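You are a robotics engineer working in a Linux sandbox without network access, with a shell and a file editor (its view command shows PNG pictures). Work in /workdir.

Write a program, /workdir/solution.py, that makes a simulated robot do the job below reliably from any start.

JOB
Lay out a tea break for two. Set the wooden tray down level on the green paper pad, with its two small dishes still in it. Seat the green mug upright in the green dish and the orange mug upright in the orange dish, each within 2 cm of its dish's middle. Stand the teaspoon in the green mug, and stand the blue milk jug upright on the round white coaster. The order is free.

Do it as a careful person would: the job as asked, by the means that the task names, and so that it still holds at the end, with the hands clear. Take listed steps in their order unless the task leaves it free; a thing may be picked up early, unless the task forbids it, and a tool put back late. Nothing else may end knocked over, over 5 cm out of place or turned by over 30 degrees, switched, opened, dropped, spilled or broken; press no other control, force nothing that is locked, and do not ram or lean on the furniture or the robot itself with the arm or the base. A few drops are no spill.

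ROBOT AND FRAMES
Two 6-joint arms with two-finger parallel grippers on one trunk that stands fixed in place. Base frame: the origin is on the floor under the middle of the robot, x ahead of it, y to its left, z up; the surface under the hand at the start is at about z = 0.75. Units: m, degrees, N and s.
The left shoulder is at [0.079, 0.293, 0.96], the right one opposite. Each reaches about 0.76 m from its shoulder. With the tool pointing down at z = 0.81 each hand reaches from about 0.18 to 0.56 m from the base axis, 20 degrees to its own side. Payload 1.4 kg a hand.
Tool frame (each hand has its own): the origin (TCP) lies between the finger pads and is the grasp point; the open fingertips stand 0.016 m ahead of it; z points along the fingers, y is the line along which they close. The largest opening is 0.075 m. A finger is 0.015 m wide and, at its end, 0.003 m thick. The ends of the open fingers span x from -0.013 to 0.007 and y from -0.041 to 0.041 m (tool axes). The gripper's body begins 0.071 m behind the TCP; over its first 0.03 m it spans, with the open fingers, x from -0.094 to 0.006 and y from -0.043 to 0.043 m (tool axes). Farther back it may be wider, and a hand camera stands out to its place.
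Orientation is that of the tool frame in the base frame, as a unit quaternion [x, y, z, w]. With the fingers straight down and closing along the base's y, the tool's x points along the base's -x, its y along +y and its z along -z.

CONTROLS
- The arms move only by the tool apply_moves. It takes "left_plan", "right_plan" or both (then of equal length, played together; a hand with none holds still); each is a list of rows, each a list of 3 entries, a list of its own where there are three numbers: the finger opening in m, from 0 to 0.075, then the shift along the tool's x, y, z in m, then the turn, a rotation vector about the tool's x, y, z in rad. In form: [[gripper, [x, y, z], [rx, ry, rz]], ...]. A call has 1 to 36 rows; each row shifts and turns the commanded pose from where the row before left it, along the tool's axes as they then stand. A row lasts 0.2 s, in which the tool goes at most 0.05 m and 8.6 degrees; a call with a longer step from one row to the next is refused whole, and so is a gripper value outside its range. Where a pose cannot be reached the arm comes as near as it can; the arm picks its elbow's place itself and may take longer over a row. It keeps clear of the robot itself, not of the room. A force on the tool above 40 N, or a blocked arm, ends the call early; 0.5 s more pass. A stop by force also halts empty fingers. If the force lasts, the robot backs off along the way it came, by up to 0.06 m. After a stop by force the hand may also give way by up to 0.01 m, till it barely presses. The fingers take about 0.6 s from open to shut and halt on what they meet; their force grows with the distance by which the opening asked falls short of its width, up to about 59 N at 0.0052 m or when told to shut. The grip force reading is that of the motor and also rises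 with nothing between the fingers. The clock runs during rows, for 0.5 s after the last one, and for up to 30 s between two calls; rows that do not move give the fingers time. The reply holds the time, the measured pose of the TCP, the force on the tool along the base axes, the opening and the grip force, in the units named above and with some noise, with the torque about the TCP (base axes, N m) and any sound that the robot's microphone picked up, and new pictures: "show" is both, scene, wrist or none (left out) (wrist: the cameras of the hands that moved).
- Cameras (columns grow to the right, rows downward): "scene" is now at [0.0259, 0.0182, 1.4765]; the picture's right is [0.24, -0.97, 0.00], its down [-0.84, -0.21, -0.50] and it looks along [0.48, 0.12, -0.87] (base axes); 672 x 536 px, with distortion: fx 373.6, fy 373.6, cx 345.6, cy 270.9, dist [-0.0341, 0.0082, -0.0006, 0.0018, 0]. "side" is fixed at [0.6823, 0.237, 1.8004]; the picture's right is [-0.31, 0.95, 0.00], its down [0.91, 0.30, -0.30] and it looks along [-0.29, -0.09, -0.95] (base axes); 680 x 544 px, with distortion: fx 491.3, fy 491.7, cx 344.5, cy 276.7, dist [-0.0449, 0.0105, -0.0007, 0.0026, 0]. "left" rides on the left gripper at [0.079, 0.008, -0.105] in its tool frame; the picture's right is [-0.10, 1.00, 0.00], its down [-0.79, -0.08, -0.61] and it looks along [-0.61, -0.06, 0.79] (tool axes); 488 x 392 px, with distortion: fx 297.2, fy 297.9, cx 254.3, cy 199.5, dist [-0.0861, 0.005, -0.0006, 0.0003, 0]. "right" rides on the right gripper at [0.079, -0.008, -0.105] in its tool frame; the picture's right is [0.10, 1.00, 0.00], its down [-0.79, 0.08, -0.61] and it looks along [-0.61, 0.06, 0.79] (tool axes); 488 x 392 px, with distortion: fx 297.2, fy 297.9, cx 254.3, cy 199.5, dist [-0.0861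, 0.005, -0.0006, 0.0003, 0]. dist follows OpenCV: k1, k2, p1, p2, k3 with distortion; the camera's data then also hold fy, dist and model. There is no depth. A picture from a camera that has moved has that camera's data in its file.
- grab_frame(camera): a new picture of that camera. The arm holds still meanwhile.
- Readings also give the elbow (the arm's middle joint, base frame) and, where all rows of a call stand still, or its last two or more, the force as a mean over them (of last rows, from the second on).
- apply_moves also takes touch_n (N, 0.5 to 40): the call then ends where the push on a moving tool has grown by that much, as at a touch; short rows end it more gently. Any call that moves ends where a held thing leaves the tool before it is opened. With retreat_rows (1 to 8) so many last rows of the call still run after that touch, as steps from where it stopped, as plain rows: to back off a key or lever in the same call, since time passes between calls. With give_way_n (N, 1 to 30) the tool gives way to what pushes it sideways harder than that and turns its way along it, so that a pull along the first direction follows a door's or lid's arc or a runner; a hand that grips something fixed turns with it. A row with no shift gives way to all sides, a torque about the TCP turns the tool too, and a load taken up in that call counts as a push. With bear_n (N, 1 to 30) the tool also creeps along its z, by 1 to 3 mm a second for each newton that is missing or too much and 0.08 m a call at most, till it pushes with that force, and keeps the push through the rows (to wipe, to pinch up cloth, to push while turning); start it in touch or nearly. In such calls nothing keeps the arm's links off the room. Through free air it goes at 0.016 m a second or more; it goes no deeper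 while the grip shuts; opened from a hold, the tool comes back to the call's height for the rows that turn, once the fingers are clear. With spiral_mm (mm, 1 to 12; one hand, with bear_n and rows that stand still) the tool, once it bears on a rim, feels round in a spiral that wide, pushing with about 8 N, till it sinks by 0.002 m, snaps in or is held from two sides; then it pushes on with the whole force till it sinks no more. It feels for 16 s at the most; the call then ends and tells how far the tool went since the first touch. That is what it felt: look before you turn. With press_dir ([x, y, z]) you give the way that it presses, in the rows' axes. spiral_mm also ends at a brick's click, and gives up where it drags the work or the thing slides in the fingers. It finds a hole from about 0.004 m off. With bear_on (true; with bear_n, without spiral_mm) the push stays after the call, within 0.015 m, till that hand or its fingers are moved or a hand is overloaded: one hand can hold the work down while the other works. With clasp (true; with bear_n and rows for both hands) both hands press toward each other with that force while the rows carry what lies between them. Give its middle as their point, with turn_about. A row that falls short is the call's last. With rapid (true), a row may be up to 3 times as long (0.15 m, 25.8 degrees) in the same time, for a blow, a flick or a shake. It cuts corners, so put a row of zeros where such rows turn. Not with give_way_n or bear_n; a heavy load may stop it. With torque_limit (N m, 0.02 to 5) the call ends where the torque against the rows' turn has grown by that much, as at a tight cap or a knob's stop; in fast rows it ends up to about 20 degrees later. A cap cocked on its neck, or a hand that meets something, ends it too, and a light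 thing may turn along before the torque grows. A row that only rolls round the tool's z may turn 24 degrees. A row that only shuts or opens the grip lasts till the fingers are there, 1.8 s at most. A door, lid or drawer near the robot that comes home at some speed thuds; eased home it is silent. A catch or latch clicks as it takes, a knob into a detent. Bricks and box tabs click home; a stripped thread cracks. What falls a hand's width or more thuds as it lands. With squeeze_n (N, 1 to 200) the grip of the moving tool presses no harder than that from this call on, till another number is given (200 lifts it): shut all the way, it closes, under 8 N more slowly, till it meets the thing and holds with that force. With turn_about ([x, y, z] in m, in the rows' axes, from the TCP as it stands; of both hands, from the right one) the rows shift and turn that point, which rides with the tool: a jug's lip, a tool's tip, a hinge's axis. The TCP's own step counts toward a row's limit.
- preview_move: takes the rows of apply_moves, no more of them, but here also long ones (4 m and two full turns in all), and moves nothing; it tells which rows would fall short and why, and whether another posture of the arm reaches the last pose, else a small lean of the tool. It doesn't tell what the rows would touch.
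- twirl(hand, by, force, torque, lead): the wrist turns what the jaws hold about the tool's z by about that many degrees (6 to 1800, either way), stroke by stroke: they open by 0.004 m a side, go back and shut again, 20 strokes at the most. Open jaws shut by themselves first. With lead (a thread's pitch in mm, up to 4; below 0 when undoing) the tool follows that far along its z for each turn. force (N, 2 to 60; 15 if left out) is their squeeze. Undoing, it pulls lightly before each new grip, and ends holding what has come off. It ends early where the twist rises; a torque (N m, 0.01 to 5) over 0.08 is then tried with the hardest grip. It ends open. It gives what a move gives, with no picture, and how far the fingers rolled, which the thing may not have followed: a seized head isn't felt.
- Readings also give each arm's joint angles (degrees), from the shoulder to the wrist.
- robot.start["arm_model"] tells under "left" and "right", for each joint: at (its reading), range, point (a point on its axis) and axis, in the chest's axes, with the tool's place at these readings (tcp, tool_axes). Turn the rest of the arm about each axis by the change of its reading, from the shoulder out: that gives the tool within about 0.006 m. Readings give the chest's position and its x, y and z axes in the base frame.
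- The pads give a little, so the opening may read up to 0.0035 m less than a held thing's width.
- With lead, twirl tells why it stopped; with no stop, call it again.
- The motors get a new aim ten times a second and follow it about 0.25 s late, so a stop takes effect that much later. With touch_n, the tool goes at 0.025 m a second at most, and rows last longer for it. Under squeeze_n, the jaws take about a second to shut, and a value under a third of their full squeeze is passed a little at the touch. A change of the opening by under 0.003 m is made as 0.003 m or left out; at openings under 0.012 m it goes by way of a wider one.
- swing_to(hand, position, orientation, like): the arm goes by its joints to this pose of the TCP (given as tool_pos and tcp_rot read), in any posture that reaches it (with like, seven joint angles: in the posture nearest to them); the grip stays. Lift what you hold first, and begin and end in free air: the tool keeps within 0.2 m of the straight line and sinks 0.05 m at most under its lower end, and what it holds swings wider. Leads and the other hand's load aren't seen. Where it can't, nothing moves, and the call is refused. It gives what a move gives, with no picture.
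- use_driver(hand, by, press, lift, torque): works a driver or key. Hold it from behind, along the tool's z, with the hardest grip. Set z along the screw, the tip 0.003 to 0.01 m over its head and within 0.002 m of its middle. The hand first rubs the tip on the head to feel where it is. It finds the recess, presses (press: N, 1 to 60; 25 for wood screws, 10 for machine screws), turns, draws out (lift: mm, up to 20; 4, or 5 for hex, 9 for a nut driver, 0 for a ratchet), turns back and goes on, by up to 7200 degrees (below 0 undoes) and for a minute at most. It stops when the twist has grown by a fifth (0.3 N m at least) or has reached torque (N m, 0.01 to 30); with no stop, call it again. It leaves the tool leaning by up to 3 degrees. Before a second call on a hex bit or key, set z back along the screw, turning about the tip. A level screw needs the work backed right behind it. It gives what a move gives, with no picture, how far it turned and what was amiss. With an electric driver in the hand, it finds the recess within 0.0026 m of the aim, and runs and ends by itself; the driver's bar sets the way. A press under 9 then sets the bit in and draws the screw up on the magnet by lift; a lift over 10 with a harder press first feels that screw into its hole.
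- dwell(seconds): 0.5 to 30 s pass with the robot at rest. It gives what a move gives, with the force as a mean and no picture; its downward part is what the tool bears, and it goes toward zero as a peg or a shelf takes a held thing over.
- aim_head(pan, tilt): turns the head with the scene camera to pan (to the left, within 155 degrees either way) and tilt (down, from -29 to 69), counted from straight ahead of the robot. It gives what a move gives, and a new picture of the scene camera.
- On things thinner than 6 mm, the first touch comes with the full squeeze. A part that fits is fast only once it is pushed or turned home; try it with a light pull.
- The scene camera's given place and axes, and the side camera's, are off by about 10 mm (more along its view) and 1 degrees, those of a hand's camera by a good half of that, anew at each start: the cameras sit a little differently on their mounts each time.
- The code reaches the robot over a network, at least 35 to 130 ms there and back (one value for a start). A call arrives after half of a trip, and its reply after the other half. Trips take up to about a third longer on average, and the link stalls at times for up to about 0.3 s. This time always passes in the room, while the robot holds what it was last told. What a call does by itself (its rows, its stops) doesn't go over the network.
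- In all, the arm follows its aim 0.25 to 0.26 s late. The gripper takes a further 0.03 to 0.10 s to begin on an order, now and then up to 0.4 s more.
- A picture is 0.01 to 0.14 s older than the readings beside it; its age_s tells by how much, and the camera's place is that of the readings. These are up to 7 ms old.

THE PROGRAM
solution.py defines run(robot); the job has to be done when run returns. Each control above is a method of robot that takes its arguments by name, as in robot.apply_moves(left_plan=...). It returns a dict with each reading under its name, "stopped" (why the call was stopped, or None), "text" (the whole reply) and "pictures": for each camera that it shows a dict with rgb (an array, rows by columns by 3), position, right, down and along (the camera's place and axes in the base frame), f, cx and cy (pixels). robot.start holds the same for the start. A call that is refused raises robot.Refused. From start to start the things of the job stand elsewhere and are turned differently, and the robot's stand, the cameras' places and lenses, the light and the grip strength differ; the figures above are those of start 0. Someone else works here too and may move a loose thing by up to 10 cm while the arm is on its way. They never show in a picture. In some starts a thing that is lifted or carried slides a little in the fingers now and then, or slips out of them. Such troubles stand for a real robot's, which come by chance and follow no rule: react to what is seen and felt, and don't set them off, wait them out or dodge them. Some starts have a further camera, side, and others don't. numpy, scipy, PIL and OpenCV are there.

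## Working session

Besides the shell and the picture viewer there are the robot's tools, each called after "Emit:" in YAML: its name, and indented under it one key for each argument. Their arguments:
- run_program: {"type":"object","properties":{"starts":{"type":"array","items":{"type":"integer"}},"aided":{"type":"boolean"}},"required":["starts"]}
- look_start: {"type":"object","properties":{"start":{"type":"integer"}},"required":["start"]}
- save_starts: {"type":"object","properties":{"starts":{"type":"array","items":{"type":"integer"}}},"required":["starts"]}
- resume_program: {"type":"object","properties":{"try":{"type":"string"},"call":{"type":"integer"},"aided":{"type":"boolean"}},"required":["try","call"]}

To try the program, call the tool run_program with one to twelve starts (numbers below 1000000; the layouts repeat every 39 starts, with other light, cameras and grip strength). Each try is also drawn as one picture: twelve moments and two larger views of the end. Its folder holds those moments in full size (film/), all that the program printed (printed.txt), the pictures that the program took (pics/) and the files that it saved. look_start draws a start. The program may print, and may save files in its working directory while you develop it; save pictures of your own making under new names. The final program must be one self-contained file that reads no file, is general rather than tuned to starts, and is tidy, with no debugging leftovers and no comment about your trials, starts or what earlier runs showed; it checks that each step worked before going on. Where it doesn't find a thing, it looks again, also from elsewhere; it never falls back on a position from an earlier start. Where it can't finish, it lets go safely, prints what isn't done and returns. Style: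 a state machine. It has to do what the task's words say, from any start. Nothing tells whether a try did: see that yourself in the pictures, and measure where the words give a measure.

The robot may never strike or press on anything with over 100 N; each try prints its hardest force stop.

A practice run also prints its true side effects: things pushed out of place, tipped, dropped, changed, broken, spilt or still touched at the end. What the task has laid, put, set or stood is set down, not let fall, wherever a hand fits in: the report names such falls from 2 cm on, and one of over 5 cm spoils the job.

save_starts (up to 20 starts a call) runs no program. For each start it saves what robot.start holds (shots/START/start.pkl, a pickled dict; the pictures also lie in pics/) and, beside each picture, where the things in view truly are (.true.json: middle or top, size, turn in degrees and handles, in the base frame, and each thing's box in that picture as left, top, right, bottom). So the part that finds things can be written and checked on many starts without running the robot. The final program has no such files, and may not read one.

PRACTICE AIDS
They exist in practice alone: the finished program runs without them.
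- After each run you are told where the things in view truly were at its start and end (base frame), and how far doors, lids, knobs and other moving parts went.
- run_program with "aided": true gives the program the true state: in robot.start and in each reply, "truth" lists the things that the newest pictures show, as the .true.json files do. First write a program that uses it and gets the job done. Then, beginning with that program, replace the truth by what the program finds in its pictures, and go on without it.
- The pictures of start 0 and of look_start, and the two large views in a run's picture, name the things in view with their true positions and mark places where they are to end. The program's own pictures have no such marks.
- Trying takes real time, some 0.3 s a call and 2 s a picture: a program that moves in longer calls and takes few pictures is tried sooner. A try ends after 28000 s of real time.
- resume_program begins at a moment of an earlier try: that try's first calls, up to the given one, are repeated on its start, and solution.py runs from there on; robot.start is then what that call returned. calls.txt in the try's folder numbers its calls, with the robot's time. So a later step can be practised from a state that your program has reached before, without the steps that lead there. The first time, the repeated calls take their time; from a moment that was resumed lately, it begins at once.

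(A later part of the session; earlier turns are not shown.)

```bash
cd /workdir && sed -n 1,300p prog/c_scene.py
```

```text
# ---------------------------------------------------------------- seeing

# Each paint as log red over green, log blue over green and log brightness, all relative to the table top.
PAINTS = {"table": (0, 0, 0), "paper": (-0.42, -0.03, -0.14), "green": (-0.62, -0.4, -0.8), "orange": (0.54, -0.8, -0.8),
          "mint": (-0.48, -0.1, -0.28), "peach": (0.34, -0.15, -0.35), "blue": (-0.62, 0.87, -1.0),
          "white": (-0.09, 0.34, 0.19), "wood": (0.12, 0, -0.2), "mouth": (-0.05, 0.26, -0.3),
          "steel": (-0.02, 0.3, -0.4), "dark": (-0.08, 0.3, -1.5), "shade": (0.2, 0.05, -0.85)}
FOUND, IN_SIGHT = 0.6, 0.3   # the least match, and the least share in sight, at which a thing counts as seen
OUTLINED = 0.45              # the share of its outline that must lie on edges to bear that out


def contrast_axis(paint, behind):
    """Weights that turn the difference between two paints into 1, trusting hue more than brightness."""
    change = np.subtract(paint, behind)
    weighted = change * (1, 0.6, 0.15)
    return weighted / np.maximum((weighted * change).sum(-1, keepdims=True), 1e-3)


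def backdrops(layers):
    """The colour behind a thing that stands on the bare table, or before each of the layers."""
    return np.array([PAINTS["table"]] + [PAINTS[paint or "table"] for _, paint, _ in layers])


class View:
    """A picture, with maps of how well each pixel suits each paint."""

    def __init__(self, picture):
        self.rgb = picture["rgb"].astype(np.float32)
        self.size = np.array(self.rgb.shape[1::-1])
        self.focal = np.array([picture["f"], picture.get("fy", picture["f"])])
        self.centre = np.array([picture["cx"], picture["cy"]])
        self.distortion = picture.get("dist", np.zeros(5))
        axes = Rotation.from_matrix(np.transpose([picture[key] for key in ("right", "down", "along")]))
        self.given_pose = frame(picture["position"], axes.as_matrix())
        red, green, blue = np.moveaxis(np.log(cv2.GaussianBlur(self.rgb, (0, 0), 0.7) + 6), 2, 0)
        u, v, light = red - green - 0.09, blue - green + 0.35, green - 5.3
        self.colour = np.dstack([u, v, light])
        greenish, reddish = ramp(u, -0.15, -0.3) * ramp(v, 0.4, 0.25), ramp(u, 0.14, 0.24)
        grey = ramp(v, 0.08, 0.18) * ramp(abs(u + 0.04), 0.24, 0.16)
        woody = ramp(u, -0.08, 0) * ramp(u, 0.5, 0.38)
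        self.maps = {"paper": greenish, "mint": greenish, "green": ramp(u + 0.15 * v, -0.1, -0.22) * ramp(v, 0.2, 0.1),
                     "peach": reddish * ramp(u - 0.8 * v + 0.3 * light, -0.05, 0.1), "orange": reddish,
                     "blue": ramp(v - u, 0.6, 0.9) * ramp(v, 0.35, 0.5), "white": grey * ramp(light, -0.7, -0.4),
                     "mouth": grey * ramp(light, -2.2, -1.7), "steel": ramp(v, -0.15, -0.05) * ramp(abs(u), 0.3, 0.2),
                     "wood": woody, "shade": woody, "dark": ramp(light, -0.4, -0.8),
                     "table": ramp(abs(u), 0.16, 0.12) * ramp(v, 0.11, 0.08) * ramp(light, -0.8, -0.6)}

    def pixels(self, points):
        x, y = np.moveaxis(points[..., :2] / np.maximum(points[..., 2:], 1e-3), -1, 0)
        k1, k2, p1, p2 = self.distortion[:4]
        r2 = np.minimum(x * x + y * y, 2.0)
        k = 1 + k1 * r2 + k2 * r2 * r2
        return np.stack([x * k + 2 * p1 * x * y + p2 * (r2 + 2 * x * x),
                         y * k + 2 * p2 * x * y + p1 * (r2 + 2 * y * y)], -1) * self.focal + self.centre

    def inside(self, pixels, border=1):
        return ((pixels > border) & (pixels < self.size - 1 - border)).all(-1)

    def sample(self, image, pixels):
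        return cv2.remap(image, pixels.astype(np.float32), None, cv2.INTER_LINEAR, borderMode=cv2.BORDER_REPLICATE)

    def match(self, probes, poses, hidden):
        """For poses in the camera's frame: how well the probes suit the picture, and what share of them is in sight."""
        scores, shares = [], []
        for probe in probes:
            points = transform(poses, probe.points)
            pixels = self.pixels(points)
            weight = np.ones(points.shape[:2])
            if probe.facing is not None:
                facing = probe.facing @ np.swapaxes(poses[:, :3, :3], 1, 2)
                cosine = -(facing * points).sum(2) / np.linalg.norm(facing, axis=2) / np.linalg.norm(points, axis=2)
                weight = ramp(cosine, 0.03, 0.2)
            seen = weight * self.inside(pixels) * (points[..., 2] > 0.03) * (self.sample(hidden, pixels) == 0)
            suits = self.sample(self.maps[probe.paint], pixels)
            for beside in (self.pixels(transform(poses, others)) for others in probe.beside):
                seen *= self.inside(beside) * (self.sample(hidden, beside) == 0)
                change = self.sample(self.colour, pixels) - self.sample(self.colour, beside)
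                suits = np.minimum(suits, ramp(change @ contrast_axis(PAINTS[probe.paint], PAINTS[probe.against]), 0.05, 0.35))
            scores.append(((seen * suits).sum(1) + FOUND) / (seen.sum(1) + 1))
            shares.append(seen.sum(1) / np.maximum(weight.sum(1), 1e-6))
        return (np.min(scores, 0) + np.mean(scores, 0)) / 2, np.mean(shares, 0)

    @staticmethod
    def outlines(pieces):
        """The corners of each convex piece's outline, in the camera's frame."""
        for piece in pieces:
            piece = piece[piece[:, 2] > 0.02]
            flat = (piece[:, :2] / piece[:, 2:]).astype(np.float32)
            if len(piece) > 2 and (flat.min(0) < 1.5).all() and (flat.max(0) > -1.5).all():
                corners = cv2.convexHull(flat, returnPoints=False)[:, 0]
                yield piece[np.r_[corners, corners[0]]]

    def draw(self, layers):
        """For layers (owner, paint, pieces) from back to front: the number of the one that each pixel shows."""
        index = np.zeros(self.rgb.shape[:2], np.uint8)
        for number, (_, _, pieces) in enumerate(layers, 1):
            for corners in self.outlines(pieces):
                cv2.fillPoly(index, [np.round(np.clip(self.pixels(corners), -3000, 3000) * 8).astype(np.int32)], number, shift=3)
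        return index

    def trace(self, layers, spacing=4):
        """Samples the outlines that stay in sight: their layer, the layer behind, the point and its normal."""
        samples = [np.zeros((0, 6))]
        for number, (_, paint, pieces) in enumerate(layers, 1):
            for corners in self.outlines(pieces if paint else ()):
                sides = np.diff(np.clip(self.pixels(corners), -3000, 3000), axis=0)
                lengths = np.hypot(*sides.T) + 1e-9
                ends = np.r_[0, np.cumsum(lengths)]
                way = np.arange(spacing / 2, ends[-1], spacing)
                k = np.searchsorted(ends, way) - 1
                share = ((way - ends[k]) / lengths[k])[:, None]
                share = share * corners[k, 2:] / (share * corners[k, 2:] + (1 - share) * corners[k + 1, 2:])
                samples.append(np.c_[np.full(len(k), number), corners[k] + (corners[k + 1] - corners[k]) * share,
                                     sides[k, ::-1] * (1, -1) / lengths[k, None]])
        samples = np.vstack(samples)
        samples = samples[self.inside(self.pixels(samples[:, 1:4]), 5)]
        layer, points, normals = samples[:, 0].astype(int), samples[:, 1:4], samples[:, 4:]
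        index, pixels = self.draw(layers), self.pixels(points)
        deep, within, behind, far = (index[tuple(np.round(pixels + off * normals).astype(int).T[::-1])] for off in (-3, -1, 2.5, 4.5))
        free = (within == layer) & (deep <= layer) & (behind < layer) & (far < layer)
        return layer[free], behind[free], points[free], normals[free]

    def edges(self, paint, behind, pixels, normals, reach):
        """Looks across one outline for a paint's edge: how many pixels out it lies, and how sure that is."""
        def across(image, offsets):
            return self.sample(image, pixels[:, None] + normals[:, None] * offsets[..., None])

        wide = np.arange(-reach - 4, reach + 5.0)[None]
        level = (across(self.colour, wide) * contrast_axis(PAINTS[paint], behind)[:, None]).sum(2)
        step = cv2.filter2D(level, -1, np.array([[0.2, 0.4, 0.4, 0, -0.4, -0.4, -0.2]]))
        suits = across(self.maps[paint], wide)
        peak = (step[:, 4:-4] >= step[:, 3:-5]) & (step[:, 4:-4] >= step[:, 5:-3])
        sure = peak * ramp(step[:, 4:-4], 0.05, 0.55) * np.maximum(suits[:, 3:-5], suits[:, 2:-6])
        offsets, rows, expected, slack = wide[0, 4:-4], np.arange(len(pixels)), 0, reach
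        if reach > 5:
            shifts = np.transpose(grid(*[np.linspace(-reach, reach, 25)] * 2))
            shifts = shifts[np.hypot(*shifts.T) <= reach]
            slack = 2 + reach / 8
            spread = cv2.dilate(sure, np.ones((1, 1 + 2 * int(slack / 2)), np.uint8))
            votes = spread[rows, np.round(shifts @ normals.T).astype(int) + reach].sum(1)
            expected = normals @ shifts[np.argmax(votes * (1 - 0.3 * (shifts ** 2).sum(1) / reach ** 2)), :, None]
        nearness = np.exp(-0.7 * ((offsets - expected) / slack) ** 2) * np.ones_like(sure)
        best = np.argmax(sure * nearness, 1)
        fine = offsets[best, None] + np.arange(-3, 3.1, 0.5)
        strip = across(self.rgb, fine)
        slope = -(np.diff(strip, axis=1) * (strip[:, :3].mean(1) - strip[:, -3:].mean(1))[:, None]).sum(2)
        slope = np.maximum(slope, 0) ** 2 + 1e-6
        sure = sure[rows, best] * (nearness[rows, best] > 0.1)
        return (slope * (fine[:, 1:] - 0.25)).sum(1) / slope.sum(1), sure * (sure > 0.2)


def changed_share(before, after):
    """How much of the disc in a square patch shows colours that were nowhere near there before."""
    after = after - np.median(after - before, (0, 1))
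    near = np.ones((5, 5), np.uint8)
    excess = np.maximum(after - cv2.dilate(before, near), cv2.erode(before, near) - after)
    disc = cv2.getStructuringElement(cv2.MORPH_ELLIPSE, before.shape[:2]) > 0
    return (excess.max(2) > 0.07)[disc].mean()


def spread(shifts, turns):
    """Standard deviations of a step, from millimetres and degrees."""
    return np.r_[np.broadcast_to(shifts, 3) / 1000, np.radians(np.broadcast_to(turns, 3))]


CAMERA_ERROR, MOUNT_ERROR = spread((8, 8, 14), 0.9), spread((3, 3, 6), 0.5)
JOINT_ERROR, FLEX = np.radians((0.8, 0.6, 0.6, 2.0, 2.0, 3.0)), spread(1.5, 0.7)
STANDING, IN_HAND = spread((12, 12, 0.5), (0.3, 0.3, 12)), spread(4, 5)
SET_DOWN, TOPPLED = spread((4, 4, 1.5), (1.5, 1.5, 4)), spread(10, 12)
DRIFT, SLIDE = spread((1, 1, 0.1), (0.05, 0.05, 1)), spread(1.5, 2)


class Scene:
    """Where things, hands and cameras truly are: a tree of poses, each with a Kalman filtered correction.

    A hand's pose is its reading, corrected for constant errors of the joints and for a flex that
    changes with the posture. Every picture is fitted with all of these at once.
    """

    def __init__(self, start):
        nodes = [*SHAPES, *SIDES, *(side + " joints" for side in SIDES), *(name + " camera" for name in (*SIDES, "scene", "side"))]
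        self.slot = {node: slice(6 * i, 6 * i + 6) for i, node in enumerate(nodes)}
        self.mean, self.covariance = np.zeros(6 * len(nodes)), np.eye(6 * len(nodes))
        self.parent, self.base, self.lever, self.joints, self.gap = {}, {}, {}, {}, {}
        self.missing = set(SHAPES)
        self.refuted = {name: [] for name in SHAPES}   # where a hand has looked for it in vain
        self.unsteady = set()                          # vessels that may lean or lie
        self.set_down = set()                          # things that still stand as a hand left them
        self.bare_table = np.zeros((0, 2), np.float32)
        self.empty_mouth = None
        for side in SIDES:
            self.reset(side + " joints", None, np.eye(4), JOINT_ERROR)
            self.reset(side, side + " joints", np.eye(4), FLEX)
        self.read(start)
        for side in SIDES:
            mount = np.linalg.inv(self.reading(side)) @ View(start["pictures"][side]).given_pose
            self.reset(side + " camera", side, mount, MOUNT_ERROR)
        for camera in ("scene", "side"):
            self.reset(camera + " camera", None, np.eye(4), CAMERA_ERROR)

    def reset(self, node, parent, pose, deviation):
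        slot = self.slot[node]
        self.parent[node], self.base[node], self.mean[slot] = parent, pose, 0
        self.covariance[slot], self.covariance[:, slot] = 0, 0
        self.covariance[slot, slot] = np.diag(deviation ** 2)

    def loosen(self, node, deviation):
        self.covariance[self.slot[node], self.slot[node]] += np.diag(deviation ** 2)

    def read(self, reply):
        for side in SIDES:
            reading = frame(reply[side + "_tool_pos"], Rotation.from_quat(reply[side + "_tcp_rot"]).as_matrix())
            joints = joints_for(side, reading)
            kept = np.exp(-np.linalg.norm(joints - self.joints.get(side, joints)) / 80)
            slot = self.slot[side]
            self.mean[slot] *= kept
            self.covariance[slot] *= kept
            self.covariance[:, slot] *= kept
            self.loosen(side, FLEX * np.sqrt(1 - kept ** 2))
            self.base[side + " joints"], self.lever[side + " joints"] = reading, jacobian(side, joints)
            self.joints[side], self.gap[side] = joints, reply[side + "_finger_gap"]

    def reading(self, side):
        return self.base[side + " joints"]

    def joint_readings(self, side, tools):
        """What the joints read when a hand truly has these poses, or is as near to them as it can come."""
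        joints = joints_for(side, tools @ np.linalg.inv(self.local(side))) - np.degrees(self.mean[self.slot[side + " joints"]])
        return within_limits(joints)

    def local(self, node):
        correction = self.mean[self.slot[node]]
        if node in self.lever:
            side = node.split()[0]
            return tool_pose(side, self.joints[side] + np.degrees(correction))
        return self.base[node] @ nudge(correction)

    def pose(self, node):
        return self.pose(self.parent[node]) @ self.local(node) if self.parent[node] else self.local(node)

    def chain(self, node):
        return [node] + self.chain(self.parent[node]) if node else []

    def known(self):
        return [name for name in SHAPES if name in self.base]

    def held(self, name):
        return any(node in SIDES for node in self.chain(name))

    def in_hand(self, name):
        return self.local(name)

    def attach(self, name, side, pose):
        self.reset(name, side, pose, IN_HAND)
        for names in (self.missing, self.unsteady, self.set_down):
            names.discard(name)

    def detach(self, name, height):
        self.put(name, levelled(self.pose(name), height), SET_DOWN)
        self.set_down.add(name)

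    def spoon_in_mug(self):
        return self.parent.get("spoon") == "green mug"

    def centre_in_hand(self, name):
        return transform(self.in_hand(name), SKINS[name][:, :3]).mean(0)

    def lose(self, name):
        """Notes that a thing has left the hand and has come to rest somewhere below."""
        pose = self.pose(name)
        if name == "spoon" and np.hypot(*(pose - self.pose("green mug"))[:2, 3]) < MUG_RADIUS:
            self.reset(name, "green mug", shift(z=MUG_FLOOR) @ SPOON_UPRIGHT, SET_DOWN)
        else:
            self.put(name, levelled(pose, self.floor_under(name, *pose[:2, 3])))
        self.missing |= set(with_contents(name))
        self.unsteady |= {name} & set(VESSELS)

    def put(self, name, pose, deviation=STANDING):
        carrier = "tray" if name in DISHES.values() and "tray" in self.base else None
        self.reset(name, carrier, np.linalg.inv(self.pose(carrier)) @ pose if carrier else pose, deviation)

    def move(self, name, pose):
        """Puts a thing where it has been found, and leaves its contents where they are."""
        contents = {dish: self.pose(dish) for dish in with_contents(name)[1:] if dish in self.base}
        for thing, place in {name: pose, **contents}.items():
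            self.put(thing, place, TOPPLED if thing in self.unsteady else STANDING)
        self.set_down.discard(name)

    def floor_under(self, name, x, y):
        """The height at which a thing would stand at these places."""
        floor = np.full(np.shape(x), TABLE + TRAY_FLOOR * (name in DISHES.values()))
        for support, half, rise in (("pad", PAD_HALF, PAD_HEIGHT), ("coaster", 0.035, COASTER_HEIGHT), ("tray", TRAY_HALF, TRAY_FLOOR),
                                    ("green dish", 0.025, DISH_SEAT), ("orange dish", 0.025, DISH_SEAT)):
            if support in self.base and SHAPES[support].level < SHAPES[name].level:
                pose = self.pose(support)
                over = (abs((np.stack([x, y], -1) - pose[:2, 3]) @ pose[:2, :2]) < half).all(-1)
                floor = np.where(over, np.maximum(floor, pose[2, 3] + rise), floor)
        return floor

    def layers(self, camera, names):
```

```bash
cd /workdir && sed -n 300,600p prog/c_scene.py
```

```text
    def layers(self, camera, names):
        """What the camera should see, back to front. Layers without a paint only hide others."""
        eye = self.pose(camera + " camera")
        into = np.linalg.inv(eye)

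        def order(name):
            return SHAPES[name].level + 5 * (self.held(name) and name != "spoon"), -np.hypot(*(self.pose(name) - eye)[:2, 3])

        layers = [(name, paint, [transform(into @ self.pose(name), piece) for piece in pieces])
                  for name in sorted(names, key=order) for paint, pieces in SHAPES[name].parts
                  if paint != "mouth" or (np.linalg.inv(self.pose(name)) @ eye)[2, 3] > MUG_HEIGHT + 0.01]
        layers.append(("plate", None, [transform(into, oblong(*PLATE_HALF, PLATE_TOP))]))
        for side in SIDES:
            hand = into @ self.pose(side)
            if side == camera:
                empty = self.gap[side] > 0.02 and side not in [self.parent[name] for name in self.known()]
                layers.append((side, "dark" if empty else None, [transform(hand, piece) for piece in finger_pieces(self.gap[side])]))
                layers.append((side, None, [transform(hand, piece) for piece in palm_pieces(self.gap[side])]))
            else:
                layers.append((side, None, [transform(into, piece) for piece in arm_pieces(side, self.joints[side], self.gap[side])]))
        return layers

    def sensitivity(self, view, camera, owner, points, normals):
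        """How far outline points move along their normals, in pixels, with each entry of the state."""
        across = normals * view.focal / points[:, 2:]
        push = np.c_[across, -(across * points[:, :2]).sum(1) / points[:, 2]]
        into = np.linalg.inv(self.pose(camera + " camera"))
        rows = np.zeros((len(points), len(self.mean)))
        for sign, chain in ((1, self.chain(owner)), (-1, self.chain(camera + " camera"))):
            for node in chain:
                pose = into @ self.pose(node)
                local = np.c_[push @ pose[:3, :3], np.cross(points - pose[:3, 3], push) @ pose[:3, :3]]
                rows[:, self.slot[node]] += sign * local @ self.lever.get(node, np.eye(6))
        return rows

    def stem_end(self, view, camera, names):
        """The end of the spoon's stem as one more edge for the fit, if it shows clearly; little else fixes the spoon lengthwise."""
        y, x = np.meshgrid(np.linspace(-0.008, 0.008, 33), SPOON_END - np.arange(-60, 45) * 0.0005)
        points = transform(np.linalg.inv(self.pose(camera + " camera")) @ self.pose("spoon"), np.dstack([x, y, np.interp(x, STEM_X, STEM_Z)]))
        pixels = view.pixels(points)
        if not view.inside(pixels).all() or view.sample(self.hidden_from(view, camera, "spoon", names), pixels).any():
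            return []
        strip = view.sample(view.colour, pixels)
        beside = np.linspace(strip[:, :2].mean(1), strip[:, -2:].mean(1), 33, axis=1)
        steel = ramp(np.sort(np.linalg.norm((strip - beside) * (1, 1, 0.2), axis=2))[:, -5], 0.06, 0.16)
        end = np.argmax(np.cumsum(steel - 0.5))
        if not 10 < end < len(steel) - 10 or steel[:end].mean() < 0.7 or steel[end + 6:end + 30].max() > 0.5:
            return []
        expected, outward = pixels[60, 16], pixels[61, 16] - pixels[59, 16]
        outward /= np.hypot(*outward)
        rows = self.sensitivity(view, camera, "spoon", points[60, 16, None], outward[None])
        return [(rows, [(pixels[end, 16] - expected) @ outward], [3], [60])]

    def fit(self, view, camera, names):
        """Moves the estimate until the outlines lie on the picture's edges. Returns the new covariance."""
        prior, information = self.mean.copy(), np.linalg.inv(self.covariance)
        total = information
        for narrowing in (1, 0.6, 0.3, 0.15, 0, 0):
            layers = self.layers(camera, names)
            layer, behind, points, normals = view.trace(layers)
            found = []
            for number in np.unique(layer):
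                (owner, paint, _), own = layers[number - 1], layer == number
                rows = self.sensitivity(view, camera, owner, points[own], normals[own])
                doubt = np.sqrt(((rows @ self.covariance) * rows).sum(1).max())
                reach = max(3, int(narrowing * min(4 + 2.5 * doubt, 50)))
                offsets, sure = view.edges(paint, backdrops(layers)[behind[own]], view.pixels(points[own]), normals[own], reach)
                found.append((rows, offsets, sure / max(2, own.sum() / 15), np.full(own.sum(), reach)))
            if "spoon" in names and camera in SIDES and narrowing < 0.5:
                found += self.stem_end(view, camera, names)
            if not found:
                break
            rows, offsets, weights, reaches = map(np.concatenate, zip(*found))
            step = np.zeros(len(prior))
            for tolerance in (1, 0.5, 0.3, 0.2):
                trust = weights / (1 + ((offsets - rows @ step) / np.maximum(tolerance * reaches, 1.2)) ** 2) ** 2
                total = information + rows.T @ (rows * trust[:, None])
                step = np.linalg.solve(total, rows.T @ (trust * offsets) - information @ (self.mean - prior))
            self.mean = self.mean + step
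        return np.linalg.inv(total)

    def note_table(self, view, camera):
        """Adds the large stretches of bare table top that a picture shows, as points a centimetre apart."""
        x, y = np.meshgrid(np.arange(-0.2, 1.3, 0.01), np.arange(-1, 1, 0.01))
        spots = transform(np.linalg.inv(self.pose(camera + " camera")), np.dstack([x, y, np.full_like(x, TABLE)]))
        pixels = view.pixels(spots)
        bare = view.inside(pixels) & (spots[..., 2] > 0.1) & (view.sample(view.maps["table"], pixels) > 0.5)
        bare = cv2.morphologyEx(bare.astype(np.uint8), cv2.MORPH_OPEN, np.ones((3, 3), np.uint8))
        stretch = cv2.connectedComponents(bare)[1]
        large = (bare > 0) & (np.bincount(stretch.ravel())[stretch] > 300)
        self.bare_table = np.unique(np.vstack([self.bare_table, np.c_[x[large], y[large]]]).astype(np.float32), axis=0)

    def on_table(self, poses):
        """Whether poses are within the outline of all the table top that has been seen."""
        if len(self.bare_table) < 3:
            return np.full(len(poses), True)
        outline = cv2.convexHull(self.bare_table)[:, 0]
        sides = np.roll(outline, -1, 0) - outline
        inward = sides[:, ::-1] * (-1, 1) / np.hypot(*sides.T)[:, None]
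        return (poses[:, :2, 3] @ inward.T - (outline * inward).sum(1)).min(1) > -0.02

    def is_bare(self, poses, radius):
        """Whether the table top has been seen bare all round poses."""
        seen = cKDTree(self.bare_table).query_ball_point(poses[:, :2, 3], radius, return_length=True)
        return seen > 0.93 * np.pi * (radius / 0.01) ** 2

    def hidden_from(self, view, camera, name, others):
        """The pixels in which the robot or other things may cover a thing."""
        return view.draw(self.layers(camera, [other for other in others if other != name and {name, other} != set(DISHES.values())
                                              and SHAPES[other].level >= SHAPES[name].level])).clip(0, 1)

    def likely_spots(self, camera, name, others):
        """Upright poses, on the table within the arms' reach, at which a thing is to be sought."""
        x, y = grid(np.arange(0.05, 0.96, 0.005), np.arange(-0.75, 0.75, 0.005))
        poses = shift(x, y, self.floor_under(name, x, y))
        eye = self.pose(camera + " camera")
        likely = (np.hypot(x - 0.06, abs(y) - 0.3) < 0.88) & self.on_table(poses) & (distance(poses, eye) < 2.8 * (eye[2, 3] - TABLE))
        for other in others:
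            if {name, other} <= set(with_contents("tray")):
                likely &= distance(poses, self.pose(other)) < (0.08 if "tray" in (name, other) else 0.15)
        if camera not in SIDES:
            likely &= sum(distance(poses, place) < 0.04 for place in self.refuted[name]) < 2
        return poses[likely]

    def candidates(self, view, camera, name, others):
        """A few poses at which the colours suit a standing thing best."""
        if name == "tray" and camera in SIDES and not set(DISHES.values()) & set(others):
            return
        shape, into = SHAPES[name], np.linalg.inv(self.pose(camera + " camera"))
        hidden, poses = self.hidden_from(view, camera, name, others), self.likely_spots(camera, name, others)
        if name != "tray" and len(shape.yaws) > 1:
            poses = poses[np.argsort(-self.ranks(view, shape.probes[:1], into @ poses, hidden))[:300]]
        poses = (poses[:, None] @ turn("z", np.array(shape.yaws))).reshape(-1, 4, 4)
        poses = poses[np.argsort(-self.ranks(view, shape.probes, into @ poses, hidden))]
        for _ in range(3):
            if len(poses):
                score, share = view.match(shape.probes, into @ poses[:1], hidden)
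                if score[0] > FOUND and share[0] > shape.findable:
                    yield poses[0]
                poses = poses[distance(poses, poses[0]) > 0.05]

    def toppled_candidates(self, view, camera, name, others):
        """For each of several tilts, the pose in which a vessel covers the most of its paint."""
        into, outside = np.linalg.inv(self.pose(camera + " camera")), self.paint_gain(view, camera, name, others)
        gains = outside, (view.maps["mouth"] - 0.3) * (outside != 0) if name in DISHES else outside

        def covered(poses, gains):
            total = 0
            for (points, normals), gain in zip(can_faces(), gains):
                points, normals = transform(into @ poses, points), normals @ np.swapaxes((into @ poses)[:, :3, :3], 1, 2)
                area, pixels = -(normals * points).sum(2) / np.linalg.norm(points, axis=2), view.pixels(points)
                total += (area.clip(0) * view.inside(pixels) * (points[..., 2] > 0.03) * view.sample(gain, pixels)).sum(1)
            return total

        spots = self.likely_spots(camera, name, others)[::3]
        if not len(spots):
            return
        near = spots[distance(spots, spots[covered(spots, gains[:1]).argmax()]) < 0.06]
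        for tilt in (20, 40, 65, 90):
            middle = 0.038 * np.sin(np.radians(tilt)) + MUG_HEIGHT / 2 * np.cos(np.radians(tilt))
            poses = near[:, None] @ shift(z=middle) @ turn("z", np.arange(0, 360, 15)) @ turn("y", tilt) @ shift(z=-MUG_HEIGHT / 2)
            scores = covered(poses.reshape(-1, 4, 4), gains)
            if scores.max() > 5:
                best = poses.reshape(-1, 4, 4)[scores.argmax()]
                yield from [best, best @ shift(z=MUG_HEIGHT) @ turn("x", 180)] if tilt == 90 else [best]

    def search(self, view, camera, name, others):
        """The candidate that its outline bears out best, or None. Tray and dishes bear out each other."""
        poses = list(self.candidates(view, camera, name, others))
        if name in with_contents("tray"):
            return poses[0] if poses else None
        if name in self.unsteady:
            poses += self.toppled_candidates(view, camera, name, others)
        best, best_share = None, OUTLINED - 0.05
        for pose in poses:
            trial = deepcopy(self)
            trial.move(name, pose)
            trial.fit(view, camera, [*others, name])
            if name in VESSELS:
                handle = turn("z", trial.handle_turn(view, camera, name, others))
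                pose = pose @ handle
                trial.move(name, trial.pose(name) @ handle)
                trial.fit(view, camera, [*others, name])
            share = trial.outline_share(view, camera, name, others)
            if share > best_share:
                best, best_share = pose, share + 0.05
        return best

    @staticmethod
    def ranks(view, probes, poses, hidden):
        results = [view.match(probes, part, hidden) for part in np.array_split(poses, 1 + len(poses) // 4000) if len(part)]
        return np.concatenate([[]] + [0.3 + (score - 0.3) * np.sqrt(share) for score, share in results])

    def paint_gain(self, view, camera, name, others):
        """For each pixel: above zero if a vessel's paint stands out there, below if not, and zero where it would be hidden."""
        paint = SHAPES[name].parts[0][0]
        below = self.layers(camera, [other for other in others if other not in VESSELS])
        behind = backdrops(below)[view.draw(below)]
        level = ((view.colour - behind) * contrast_axis(PAINTS[paint], behind)).sum(2)
        near_paint = cv2.dilate(view.maps[paint], np.ones((5, 5), np.uint8))
        return (ramp(level, 0.1, 0.5) * near_paint - 0.3) * (self.hidden_from(view, camera, name, others) == 0)

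    def handle_turn(self, view, camera, name, others):
        """By how much a vessel must be turned for its handle to lie where the picture shows one."""
        (paint, pieces), gain = SHAPES[name].parts[0], self.paint_gain(view, camera, name, others)
        pose, angles = np.linalg.inv(self.pose(camera + " camera")) @ self.pose(name), np.arange(0, 360, 10)
        areas = np.array([gain[view.draw([(name, paint, [transform(pose @ turn("z", angle), piece) for piece in pieces])]) > 0].sum()
                          for angle in angles]) * (pose[2, 3] / view.focal[0]) ** 2
        settled = np.degrees(np.sqrt(self.covariance[self.slot[name], self.slot[name]][5, 5])) < 8
        return angles[np.argmax(areas + (2e-4 if settled else 3e-5) * (angles == 0))]

    def outline_share(self, view, camera, name, others):
        """How much of a thing's outline, as far as it is in sight, lies on an edge of its paint."""
        layers = self.layers(camera, {name, *others})
        layer, behind, points, normals = view.trace(layers)
        hits = []
        for number in np.unique(layer):
            (owner, paint, _), own = layers[number - 1], layer == number
            if owner == name:
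                offsets, sure = view.edges(paint, backdrops(layers)[behind[own]], view.pixels(points[own]), normals[own], 5)
                hits.extend((sure > 0.3) & (abs(offsets) < 1.3 + 0.001 * view.focal[0] / points[own, 2]))
        return sum(hits) / (len(hits) + 5)

    def judge(self, view, camera, name, others):
        """True if the picture shows the thing in its place, False if it shows that it is not there, None if it cannot tell."""
        if any(self.judge(view, camera, dish, others) for dish in with_contents(name)[1:] if dish in others):
            return True
        for mug in others:
            if DISHES.get(mug) == name and not self.held(mug) and distance(self.pose(mug), self.pose(name)) < 0.03:
                return self.judge(view, camera, mug, others) or None   # the mug covers and shades its dish
        score, share = view.match(SHAPES[name].probes, np.linalg.inv(self.pose(camera + " camera")) @ self.pose(name)[None],
                                  self.hidden_from(view, camera, name, others))
        if share[0] < IN_SIGHT:
            return None
        return bool(score[0] > FOUND or self.outline_share(view, camera, name, others) > OUTLINED)

    def sees_spoon_in_mug(self, view):
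        """Compares the green mug's mouth in a picture of the head camera with how it looked while empty."""
        x, y = np.meshgrid(*[np.linspace(-0.03, 0.03, 41)] * 2)
        pose = np.linalg.inv(self.pose("scene camera")) @ shift(*self.pose("green mug")[:3, 3])
        mouth = view.sample(view.colour, view.pixels(transform(pose, np.dstack([x, y, np.full_like(x, MUG_HEIGHT)]))))
        if not self.spoon_in_mug() or self.empty_mouth is None:
            self.empty_mouth = mouth
        return changed_share(self.empty_mouth, mouth) > 0.03

    def observe(self, picture, camera, wanted=()):
        """Updates the estimate from a picture, and searches it for wanted things that are not where they were.

        Returns the names of the things that it shows.
        """
        view = View(picture)
        if camera not in SIDES:
            self.base[camera + " camera"] = view.given_pose
            self.note_table(view, camera)
        for name in self.known():
            self.loosen(name, SLIDE if self.parent[name] in SIDES else DRIFT)
        wanted = [name for name in SHAPES if name in wanted and not (name in self.base and self.held(name))]
        # Pictures show too little of the spoon to follow it while it is in a hand or in the mug.
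        names = [name for name in self.known() if name not in self.missing and not (name == "spoon" and self.parent[name])]
        prior = self.mean.copy()

        def refit():
            self.mean = prior.copy()
            return self.fit(view, camera, names)

        def move(name, pose):
            self.move(name, pose)
            for thing in with_contents(name):
                prior[self.slot[thing]] = 0

        covariance = refit()
        gone = [name for name in names if self.judge(view, camera, name, names) is False]
        if gone:
            names = [name for name in names if name not in gone]
            for name in set(gone) & set(wanted) if camera in SIDES else ():
                self.refuted[name].append(self.pose(name))
            covariance = refit()
        in_mug = set()
        if camera == "scene" and "spoon" in wanted and "green mug" in names and self.sees_spoon_in_mug(view):
            in_mug.add("spoon")
        sought = [name for name in wanted if name not in names and name not in in_mug]
        for name in sought:
            pose = self.search(view, camera, name, names)
            if pose is not None:
                move(name, pose)
                names.append(name)
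        if set(sought) & set(names):
            covariance = refit()
        for name in set(wanted) & set(names) & set(VESSELS) - self.set_down:
            angle = self.handle_turn(view, camera, name, names)
            if angle:
                move(name, self.pose(name) @ turn("z", angle))
                covariance = refit()
        self.covariance = covariance
        shown = in_mug | {name for name in names if self.judge(view, camera, name, names)}
        self.missing = (self.missing | set(sought)) - shown
        return shown
```

```bash
cd /workdir && cat prog/d_planner.py
```

```text
# ---------------------------------------------------------------- planning

ROBOT_PLATE = (np.eye(4), [(0, *PLATE_HALF, 0.01, TABLE, PLATE_TOP + 0.005)])
PARKED = {side: joints_for(side, shift(0.25, 0.52 * sign, 1.02) @ pointing(45 * sign, 10))
          for side, sign in zip(SIDES, (1, -1))}
LOOKOUTS = [(side, shift(*ARM_BASE[side]) @ turn("z", swing * sign) @ shift(0.24, 0, 0.05) @ pointing(0))
            for swing in (0, 95, -40, 45) for side, sign in zip(SIDES, (1, -1))]
FULL_SQUEEZE = 200


@dataclass
class Grip:
    """How a kind of thing is taken."""
    opening: float   # of the fingers on the way in and out
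    holding: tuple   # the openings that mean it is held
    lift: float      # how far it is raised at either end of its way
    squeeze: float = FULL_SQUEEZE


GRIPS = {"tray": Grip(0.03, (0.002, 0.016), 0.03), "green mug": Grip(0.04, (0.001, 0.016), 0.04),
         "orange mug": Grip(0.04, (0.001, 0.016), 0.04), "jug": Grip(OPEN, (0.045, 0.07), 0.025),
         "spoon": Grip(0.034, (0.0008, 0.012), 0.04, 25)}

SPOON_DROOP = 5        # allowed for in a spoon held by its end, which can only give way downwards
SPOON_EDGEWISE = 0.004   # a narrower grip means that its stem has rolled over between the fingers


@dataclass
class Plan:
    name: str
    side: str
    grasp: np.ndarray   # the tool in the thing's frame as the fingers shut
    hold: np.ndarray    # the same once the thing has settled between them
    origin: np.ndarray  # where the thing stood
    goal: np.ndarray    # where it is to end
    final: bool         # if not, the goal is a spot from which it is easier to take
    cost: float
    detours: int = 0    # how often the goal has been chosen anew on the way


def cost_of(plan):
    return plan.cost if plan else np.inf


def tray_grasps():
    """Pinches of a long wall near its middle, and of a short wall, where the hand can tilt to reach farther."""
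    wall, along, heading, tilt, lean = grid((0, 180), (-0.012, 0, 0.012), (-90, 90), np.arange(-10, 56, 5), (0, 2, 4))
    tips = turn("z", wall) @ shift(0.003 - TRAY_HALF[0], along, TRAY_FLOOR + 0.007)
    hold = pointing(heading, tilt) @ shift(z=-0.016)
    long_walls = tips @ turn("y", -lean) @ hold, tips @ hold, 0.25 * lean + 40 * abs(along) + (tilt / 45) ** 2
    wall, along, heading, tilt = grid((-1, 1), np.arange(-0.05, 0.021, 0.005), (0, 180), np.arange(20, 56, 5))
    hold = (turn("z", heading) @ shift(along, wall * (TRAY_HALF[1] - 0.003), TRAY_FLOOR + 0.005 + 0.005 * np.sin(np.radians(tilt)))
            @ pointing(0, tilt) @ shift(z=-0.016))
    short_walls = hold, hold, 1.5 + ((along - 0.01) / 0.035) ** 2 + ((tilt - 40) / 30) ** 2
    return tuple(map(np.concatenate, zip(long_walls, short_walls)))


def mug_grasps():
    """Pinches of the rim, away from the handle."""
    around, heading, tilt = grid(np.arange(45, 316, 15), (-90, 90), np.arange(-10, 51, 10))
    grasp = turn("z", around) @ shift(MUG_RADIUS - 0.002, 0, MUG_HEIGHT - 0.012) @ pointing(heading, tilt) @ shift(0.005)
    return grasp, grasp, (tilt / 30) ** 2 + 0.4 * (abs(wrap(around)) < 60)


def jug_grasps():
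    """Grasps across the neck, between spout and handle."""
    off, end, tilt = grid(np.arange(-50, 51, 10), (0, 180), np.arange(20, 81, 5))
    grasp = shift(z=0.085 + 0.008 * ramp(tilt, 60, 80)) @ pointing(end + off, tilt) @ shift(0.003, 0, 0.002)
    cost = 1.2 * (off / 50) ** 4 + ((tilt - 55) / 35) ** 2
    return grasp, grasp, cost


def spoon_grasps():
    """Fingertip pinches across the stem: square ones near its end, and any at its arch, which stands higher."""
    along, heading, skew, tilt, lean = np.hstack([grid((-0.096, -0.086), (0, 180), 0, np.arange(-40, 51, 10), 0),
                                                  grid((-0.064, -0.05), (0, 180), np.arange(-60, 61, 15), np.arange(-40, 51, 10),
                                                       (-20, -12, -6, 0, 6, 12, 20))])
    tips = transform(pointing(0, tilt, lean), [(x, y, 0) for x in (0.0054, -0.008) for y in (-0.006, 0.006)])
    seat = shift(along, 0, 0.001 - tips[..., 2].min(1))
    hold = pointing(heading, tilt, lean) @ shift(z=-0.016)
    cost = (skew / 35) ** 2 + (lean / 14) ** 2 + 0.6 * (tilt / 45) ** 2 + 0.2 * ((along == -0.096) | (along == -0.05))
    droop = -SPOON_DROOP * (along < -0.08)
    return seat @ turn("z", skew) @ hold, seat @ turn("y", droop) @ hold, cost


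GRASPS = {"tray": tray_grasps(), "green mug": mug_grasps(), "orange mug": mug_grasps(), "jug": jug_grasps(),
          "spoon": spoon_grasps()}


def nearest_solid(points, radii, obstacles):
    """The least distance from each set of balls to the obstacles."""
    least = np.full(points.shape[:-2], 1.0)
    for pose, solids in obstacles:
        x, y, z = np.moveaxis((points - pose[:3, 3]) @ pose[:3, :3], -1, 0)
        for middle, half_x, half_y, rounding, bottom, top in solids:
            dx, dy = abs(x - middle) - half_x, abs(y) - half_y
            flat = np.hypot(np.maximum(dx, 0), np.maximum(dy, 0)) + np.minimum(np.maximum(dx, dy), 0) - rounding
            tall = np.maximum(z - top, bottom - z)
            gap = np.hypot(np.maximum(flat, 0), np.maximum(tall, 0)) + np.minimum(np.maximum(flat, tall), 0)
            least = np.minimum(least, (gap - radii).min(-1))
    return least


def placed_balls(*sets):
    points = np.concatenate([transform(pose, balls[:, :3]) for pose, balls in sets], -2)
    return points, np.concatenate([balls[:, 3] for _, balls in sets])


def standoff(side, tool, back=0.075, up=0.03):
    """The reachable pose nearest to one behind and above a grasp."""
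    return tool_pose(side, within_limits(joints_for(side, shift(z=up) @ tool @ shift(z=-back))))


def line(side, start, end, by_joints=False):
    """Joint angles along a straight way of the tool, or of the joints."""
    first, last = (within_limits(joints_for(side, pose)) for pose in (start, end))
    count = 2 + int(max(distance(start, end) / 0.015, abs(last - first).max() / 4))
    if by_joints:
        return np.linspace(first, last, count)
    step = step_between(start, end)
    return within_limits(joints_for(side, np.array([start @ nudge(step * t) for t in np.linspace(0, 1, count)])))


class Planner:
    def __init__(self, scene, ignored=()):
        self.scene, self.ignored = scene, ignored
        self.dislike = {name: np.zeros(len(grasps)) for name, (grasps, _, _) in GRASPS.items()}

    def note_failure(self, plan):
        """Makes grasps like one that failed less attractive."""
        tips_and_palm = [(0, 0, 0.016), (0, 0, -0.03), (0.03, 0, 0)]
        apart = np.linalg.norm(transform(GRASPS[plan.name][0], tips_and_palm) - transform(plan.grasp, tips_and_palm), axis=2)
        self.dislike[plan.name] += np.exp(-apart.mean(1) / 0.015)

    def obstacles(self, *without):
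        names = [name for name in self.scene.known() if name not in without + self.ignored]
        return [(self.scene.pose(name), SHAPES[name].solids) for name in names] + [ROBOT_PLATE]

    def clearance(self, side, joints, gap, target=None, carried=False):
        """The room round the arm and its fingers; the fingers may touch the target, and nothing minds it if it is carried."""
        links = link_poses(side, joints)
        points, radii = placed_balls((links[-1], PALM_BALLS), *[(links[i], balls) for i, balls in LINK_BALLS.items()])
        moving = with_contents(target) if carried else ()
        room = np.minimum(nearest_solid(points, radii, self.obstacles(*moving)), (points[..., 2] - radii).min(-1) - TABLE)
        beside = self.obstacles(target, *moving, "pad", "coaster") if target else self.obstacles()
        return np.minimum(room, nearest_solid(*placed_balls((links[-1], finger_balls(gap))), beside))

    def thing_clearance(self, name, poses, *without):
        return nearest_solid(*placed_balls((poses, SKINS[name])), self.obstacles(*with_contents(name), *without))

    def station_cost(self, side, name, tools, carried):
        """How awkward it is to take or leave a thing with these tool poses; infinite if it cannot be done."""
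        grip, flat = GRIPS[name], tools.reshape(-1, 4, 4)
        joints = joints_for(side, flat)
        room = np.minimum(joint_room(joints), joint_room(joints_for(side, shift(z=grip.lift) @ flat)) + 3)
        cost = np.full(len(flat), np.inf)
        usable = np.flatnonzero(room > 0)
        for part in np.array_split(usable, 1 + len(usable) // 2000):
            behind = joints_for(side, standoff(side, flat[part], 0.05, 0.01))
            clear = np.minimum(self.clearance(side, joints[part], grip.opening, name, carried),
                               self.clearance(side, behind, grip.opening, name, carried))
            cost[part] = np.where(clear > 0.002, 2 * np.exp(-room[part] / 10) + 4 * np.exp(-clear / 0.01), np.inf)
        return cost.reshape(tools.shape[:-2])

    def goals(self, name):
        """The poses in which a thing may end, and what each costs."""
        pose = self.scene.pose
        if name == "tray":
            quarter, skew, along = grid((0, 90, 180, 270), (-20, -10, 0, 10, 20), (-0.03, -0.015, 0, 0.015, 0.03))
            goals = levelled(pose("pad"), TABLE + PAD_HEIGHT) @ shift(0, along) @ turn("z", quarter + skew)
            swing = wrap(yaw_of(goals) - yaw_of(pose("tray")))
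            cost = (swing / 50) ** 2 + (skew / 12) ** 2 + (along / 0.03) ** 2 + 0.5 * (skew != 0)
            return goals, cost + self.crowding(name, goals, "pad")
        if name in DISHES:
            dish = pose(DISHES[name])
            goals = levelled(dish, dish[2, 3] + DISH_SEAT) @ turn("z", np.arange(0, 360, 10)) @ shift(-0.003)
            cost = self.crowding(name, goals, "pad", *with_contents("tray"), *DISHES)
            for other in set(DISHES.values()) & set(self.scene.known()) - {DISHES[name]}:
                handle_gap = distance(goals @ shift(0.07, 0, -DISH_SEAT), pose(other)) - MUG_RADIUS
                cost += 4 * np.exp(-(handle_gap - 0.01) / 0.015)
            return goals, cost
        if name == "jug":
            off, towards, yaw = grid((0, 0.006, 0.012, 0.018), (150, 180, 210), np.arange(0, 360, 6))
            coaster = pose("coaster")
            goals = shift(*coaster[:2, 3], TABLE + COASTER_HEIGHT) @ turn("z", towards) @ shift(off) @ turn("z", yaw)
            return goals, (off / 0.01) ** 2 + self.crowding(name, goals, "coaster")
        towards, lean, roll = grid(np.arange(0, 360, 30), (0, 9, 18), np.arange(0, 360, 15))
        once = (lean > 0) | (towards == 0)
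        towards, lean, roll = towards[once], lean[once], roll[once]
        goals = (shift(*pose("green mug")[:3, 3]) @ turn("z", towards) @ shift(-0.018 * np.tan(np.radians(lean)), 0, MUG_FLOOR + 0.006)
                 @ turn("y", lean) @ turn("z", roll) @ SPOON_UPRIGHT)
        return goals, (lean / 18) ** 2

    def crowding(self, name, poses, *without):
        clear = self.thing_clearance(name, poses, *without)
        return np.where(clear > 0, 3 * np.exp(-np.maximum(clear, 0) / 0.008), np.inf)

    def finishing_costs(self, side, name, holds, goals, goal_costs):
        """For each hold, the best of the goals and its cost."""
        usable = np.flatnonzero(np.isfinite(goal_costs))
        if not len(usable) or not len(holds):
            return np.zeros(len(holds), int), np.full(len(holds), np.inf)
        costs = self.station_cost(side, name, goals[usable] @ holds[:, None], True) + goal_costs[usable]
        return usable[costs.argmin(1)], costs.min(1)

    def low_way_cost(self, side, name, hold, goal):
        """How tight the straight way is for a thing that is kept just above the table."""
        start = self.scene.pose(name)
        step = step_between(start, goal)
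        poses = shift(z=GRIPS[name].lift) @ np.array([start @ nudge(step * t) for t in np.linspace(0.15, 0.9, 6)])
        clear = min(self.clearance(side, within_limits(joints_for(side, poses @ hold)), 0.01, name, True).min(),
                    self.thing_clearance(name, poses, "pad").min())
        return min(4 * np.exp(-clear / 0.015), 8.0)

    def sound_grasps(self, name):
        """Which grasps will do for the thing's final move."""
        fingertips = GRASPS[name][1] @ shift(z=0.016)
        return (fingertips[:, 0, 3] < -0.08) | (name != "spoon")

    def best_plan(self, name, sides, goals, goal_costs, allowed, final):
        grasps, holds, costs = (values[allowed] for values in GRASPS[name])
        best = None
        for side in sides:
            taking = costs + self.dislike[name][allowed] + self.station_cost(side, name, self.scene.pose(name) @ grasps, False)
            short = [i for i in np.argsort(taking)[:90] if np.isfinite(taking[i])]
            goal, leaving = self.finishing_costs(side, name, holds[short], goals, goal_costs)
            total = taking[short] + leaving
            if name == "tray":
                total += [self.low_way_cost(side, name, holds[i], goals[j]) for i, j in zip(short, goal)]
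            if short and total.min() < cost_of(best):
                i = total.argmin()
                best = Plan(name, side, grasps[short[i]], holds[short[i]], self.scene.pose(name), goals[goal[i]], final, total[i])
        return best

    def free_spots(self, name):
        """Poses on the bare table near a thing, and the cost of getting there."""
        x, y, yaw = grid(np.arange(0.32, 0.63, 0.06), np.arange(-0.56, 0.57, 0.07), np.arange(0, 360, 30))
        spots = shift(x, y, TABLE) @ turn("z", yaw)
        spots = spots[distance(spots, self.scene.pose(name)) < 0.4]
        spots = spots[(self.thing_clearance(name, spots) > 0.03) & self.scene.is_bare(spots, 0.07)]
        return spots, 3 * distance(spots, self.scene.pose(name))

    def handy_spots(self, name):
        """Free spots, with the cost of finishing the thing's move from each."""
        spots, away = self.free_spots(name)
        grasps, holds, costs = (values[self.sound_grasps(name)] for values in GRASPS[name])
        onward = np.full(len(spots), np.inf)
        for side in SIDES:
            total = costs + self.finishing_costs(side, name, holds, *self.goals(name))[1]
            short = [i for i in np.argsort(total)[:12] if np.isfinite(total[i])]
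            if short and len(spots):
                taking = self.station_cost(side, name, spots[:, None] @ grasps[short], True)
                onward = np.minimum(onward, (taking + total[short]).min(1))
        onward += away
        best = np.argsort(onward)[:150]
        return spots[best], onward[best]

    def plan(self, name, sides=SIDES):
        """The best way to move a thing to its goal, by way of a free spot if the direct way is poor."""
        direct = self.best_plan(name, sides, *self.goals(name), self.sound_grasps(name), True)
        if name == "tray":
            return self.make_room(direct) or direct
        if cost_of(direct) < 4.5:
            return direct
        staged = self.best_plan(name, sides, *self.handy_spots(name), slice(None), False)
        return staged if cost_of(staged) + 1.5 < cost_of(direct) else direct

    def new_goal(self, plan, final):
        """The plan for a thing that is in the hand already: to its goal if that is asked for and can be reached, else to a free spot."""
        hold = np.linalg.inv(self.scene.in_hand(plan.name))
        goals, costs = self.goals(plan.name) if final else self.free_spots(plan.name)
        (best,), (cost,) = self.finishing_costs(plan.side, plan.name, hold[None], goals, costs)
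        if np.isfinite(cost):
            return replace(plan, goal=goals[best], final=final, detours=plan.detours + 1)
        return self.new_goal(plan, False) if final else replace(plan, goal=plan.origin, final=False)

    def make_room(self, direct):
        """A plan that sets a thing aside if it stands in the tray's way."""
        for names in [(name,) for name in GRIPS if name != "tray"] + [tuple(DISHES)]:
            if cost_of(direct) < 3.5 or not set(names) <= set(self.scene.known()):
                continue
            without = Planner(self.scene, names)
            if cost_of(without.best_plan("tray", SIDES, *without.goals("tray"), slice(None), True)) + 3 < cost_of(direct):
                spots, costs = self.free_spots(names[0])
                lane = np.minimum(*(distance(spots, self.scene.pose(end)) for end in ("tray", "pad")))
                plan = self.best_plan(names[0], SIDES, spots, np.where(lane > 0.3, costs, np.inf), slice(None), False)
                if plan:
                    return plan
        return None

    def route(self, side, start, end, gap, carried=None):
        """Joint angles from one tool pose to another, as low as is clear."""
        best = (-np.inf, None)
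        for rise in (0, 0.02, 0.04, 0.07, 0.1, 0.14, 0.2):
            top = max(start[2, 3], end[2, 3]) + rise
            corners = [shift(z=top - pose[2, 3]) @ pose for pose in (start, end)]
            for corners in ([corners] if rise else [[start, end], corners]):
                for by_joints in (False, True):
                    way = np.vstack([line(side, start, corners[0]), line(side, *corners, by_joints), line(side, corners[1], end)])
                    if abs(np.diff(way, axis=0)).max() > 12:
                        continue
                    tools = tool_pose(side, way)
                    clear = self.clearance(side, way, gap, carried, bool(carried))
                    if carried:
                        poses = tools @ self.scene.in_hand(carried)
                        floor = transform(poses, SKINS[carried][:, :3])[..., 2].min(1) - TABLE
                        clear = np.minimum(clear, np.minimum(floor, self.thing_clearance(carried, poses)))
                    from_ends = np.minimum(distance(tools, start), distance(tools, end))
                    wanted = np.minimum(min(clear[0], clear[-1]) - 0.003 + 0.3 * from_ends, 0.015 if carried else 0.035)
                    margin = (clear - wanted).min()
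                    if margin >= 0:
                        return way
                    best = max(best, (margin, way), key=lambda entry: entry[0])
        return best[1]
```

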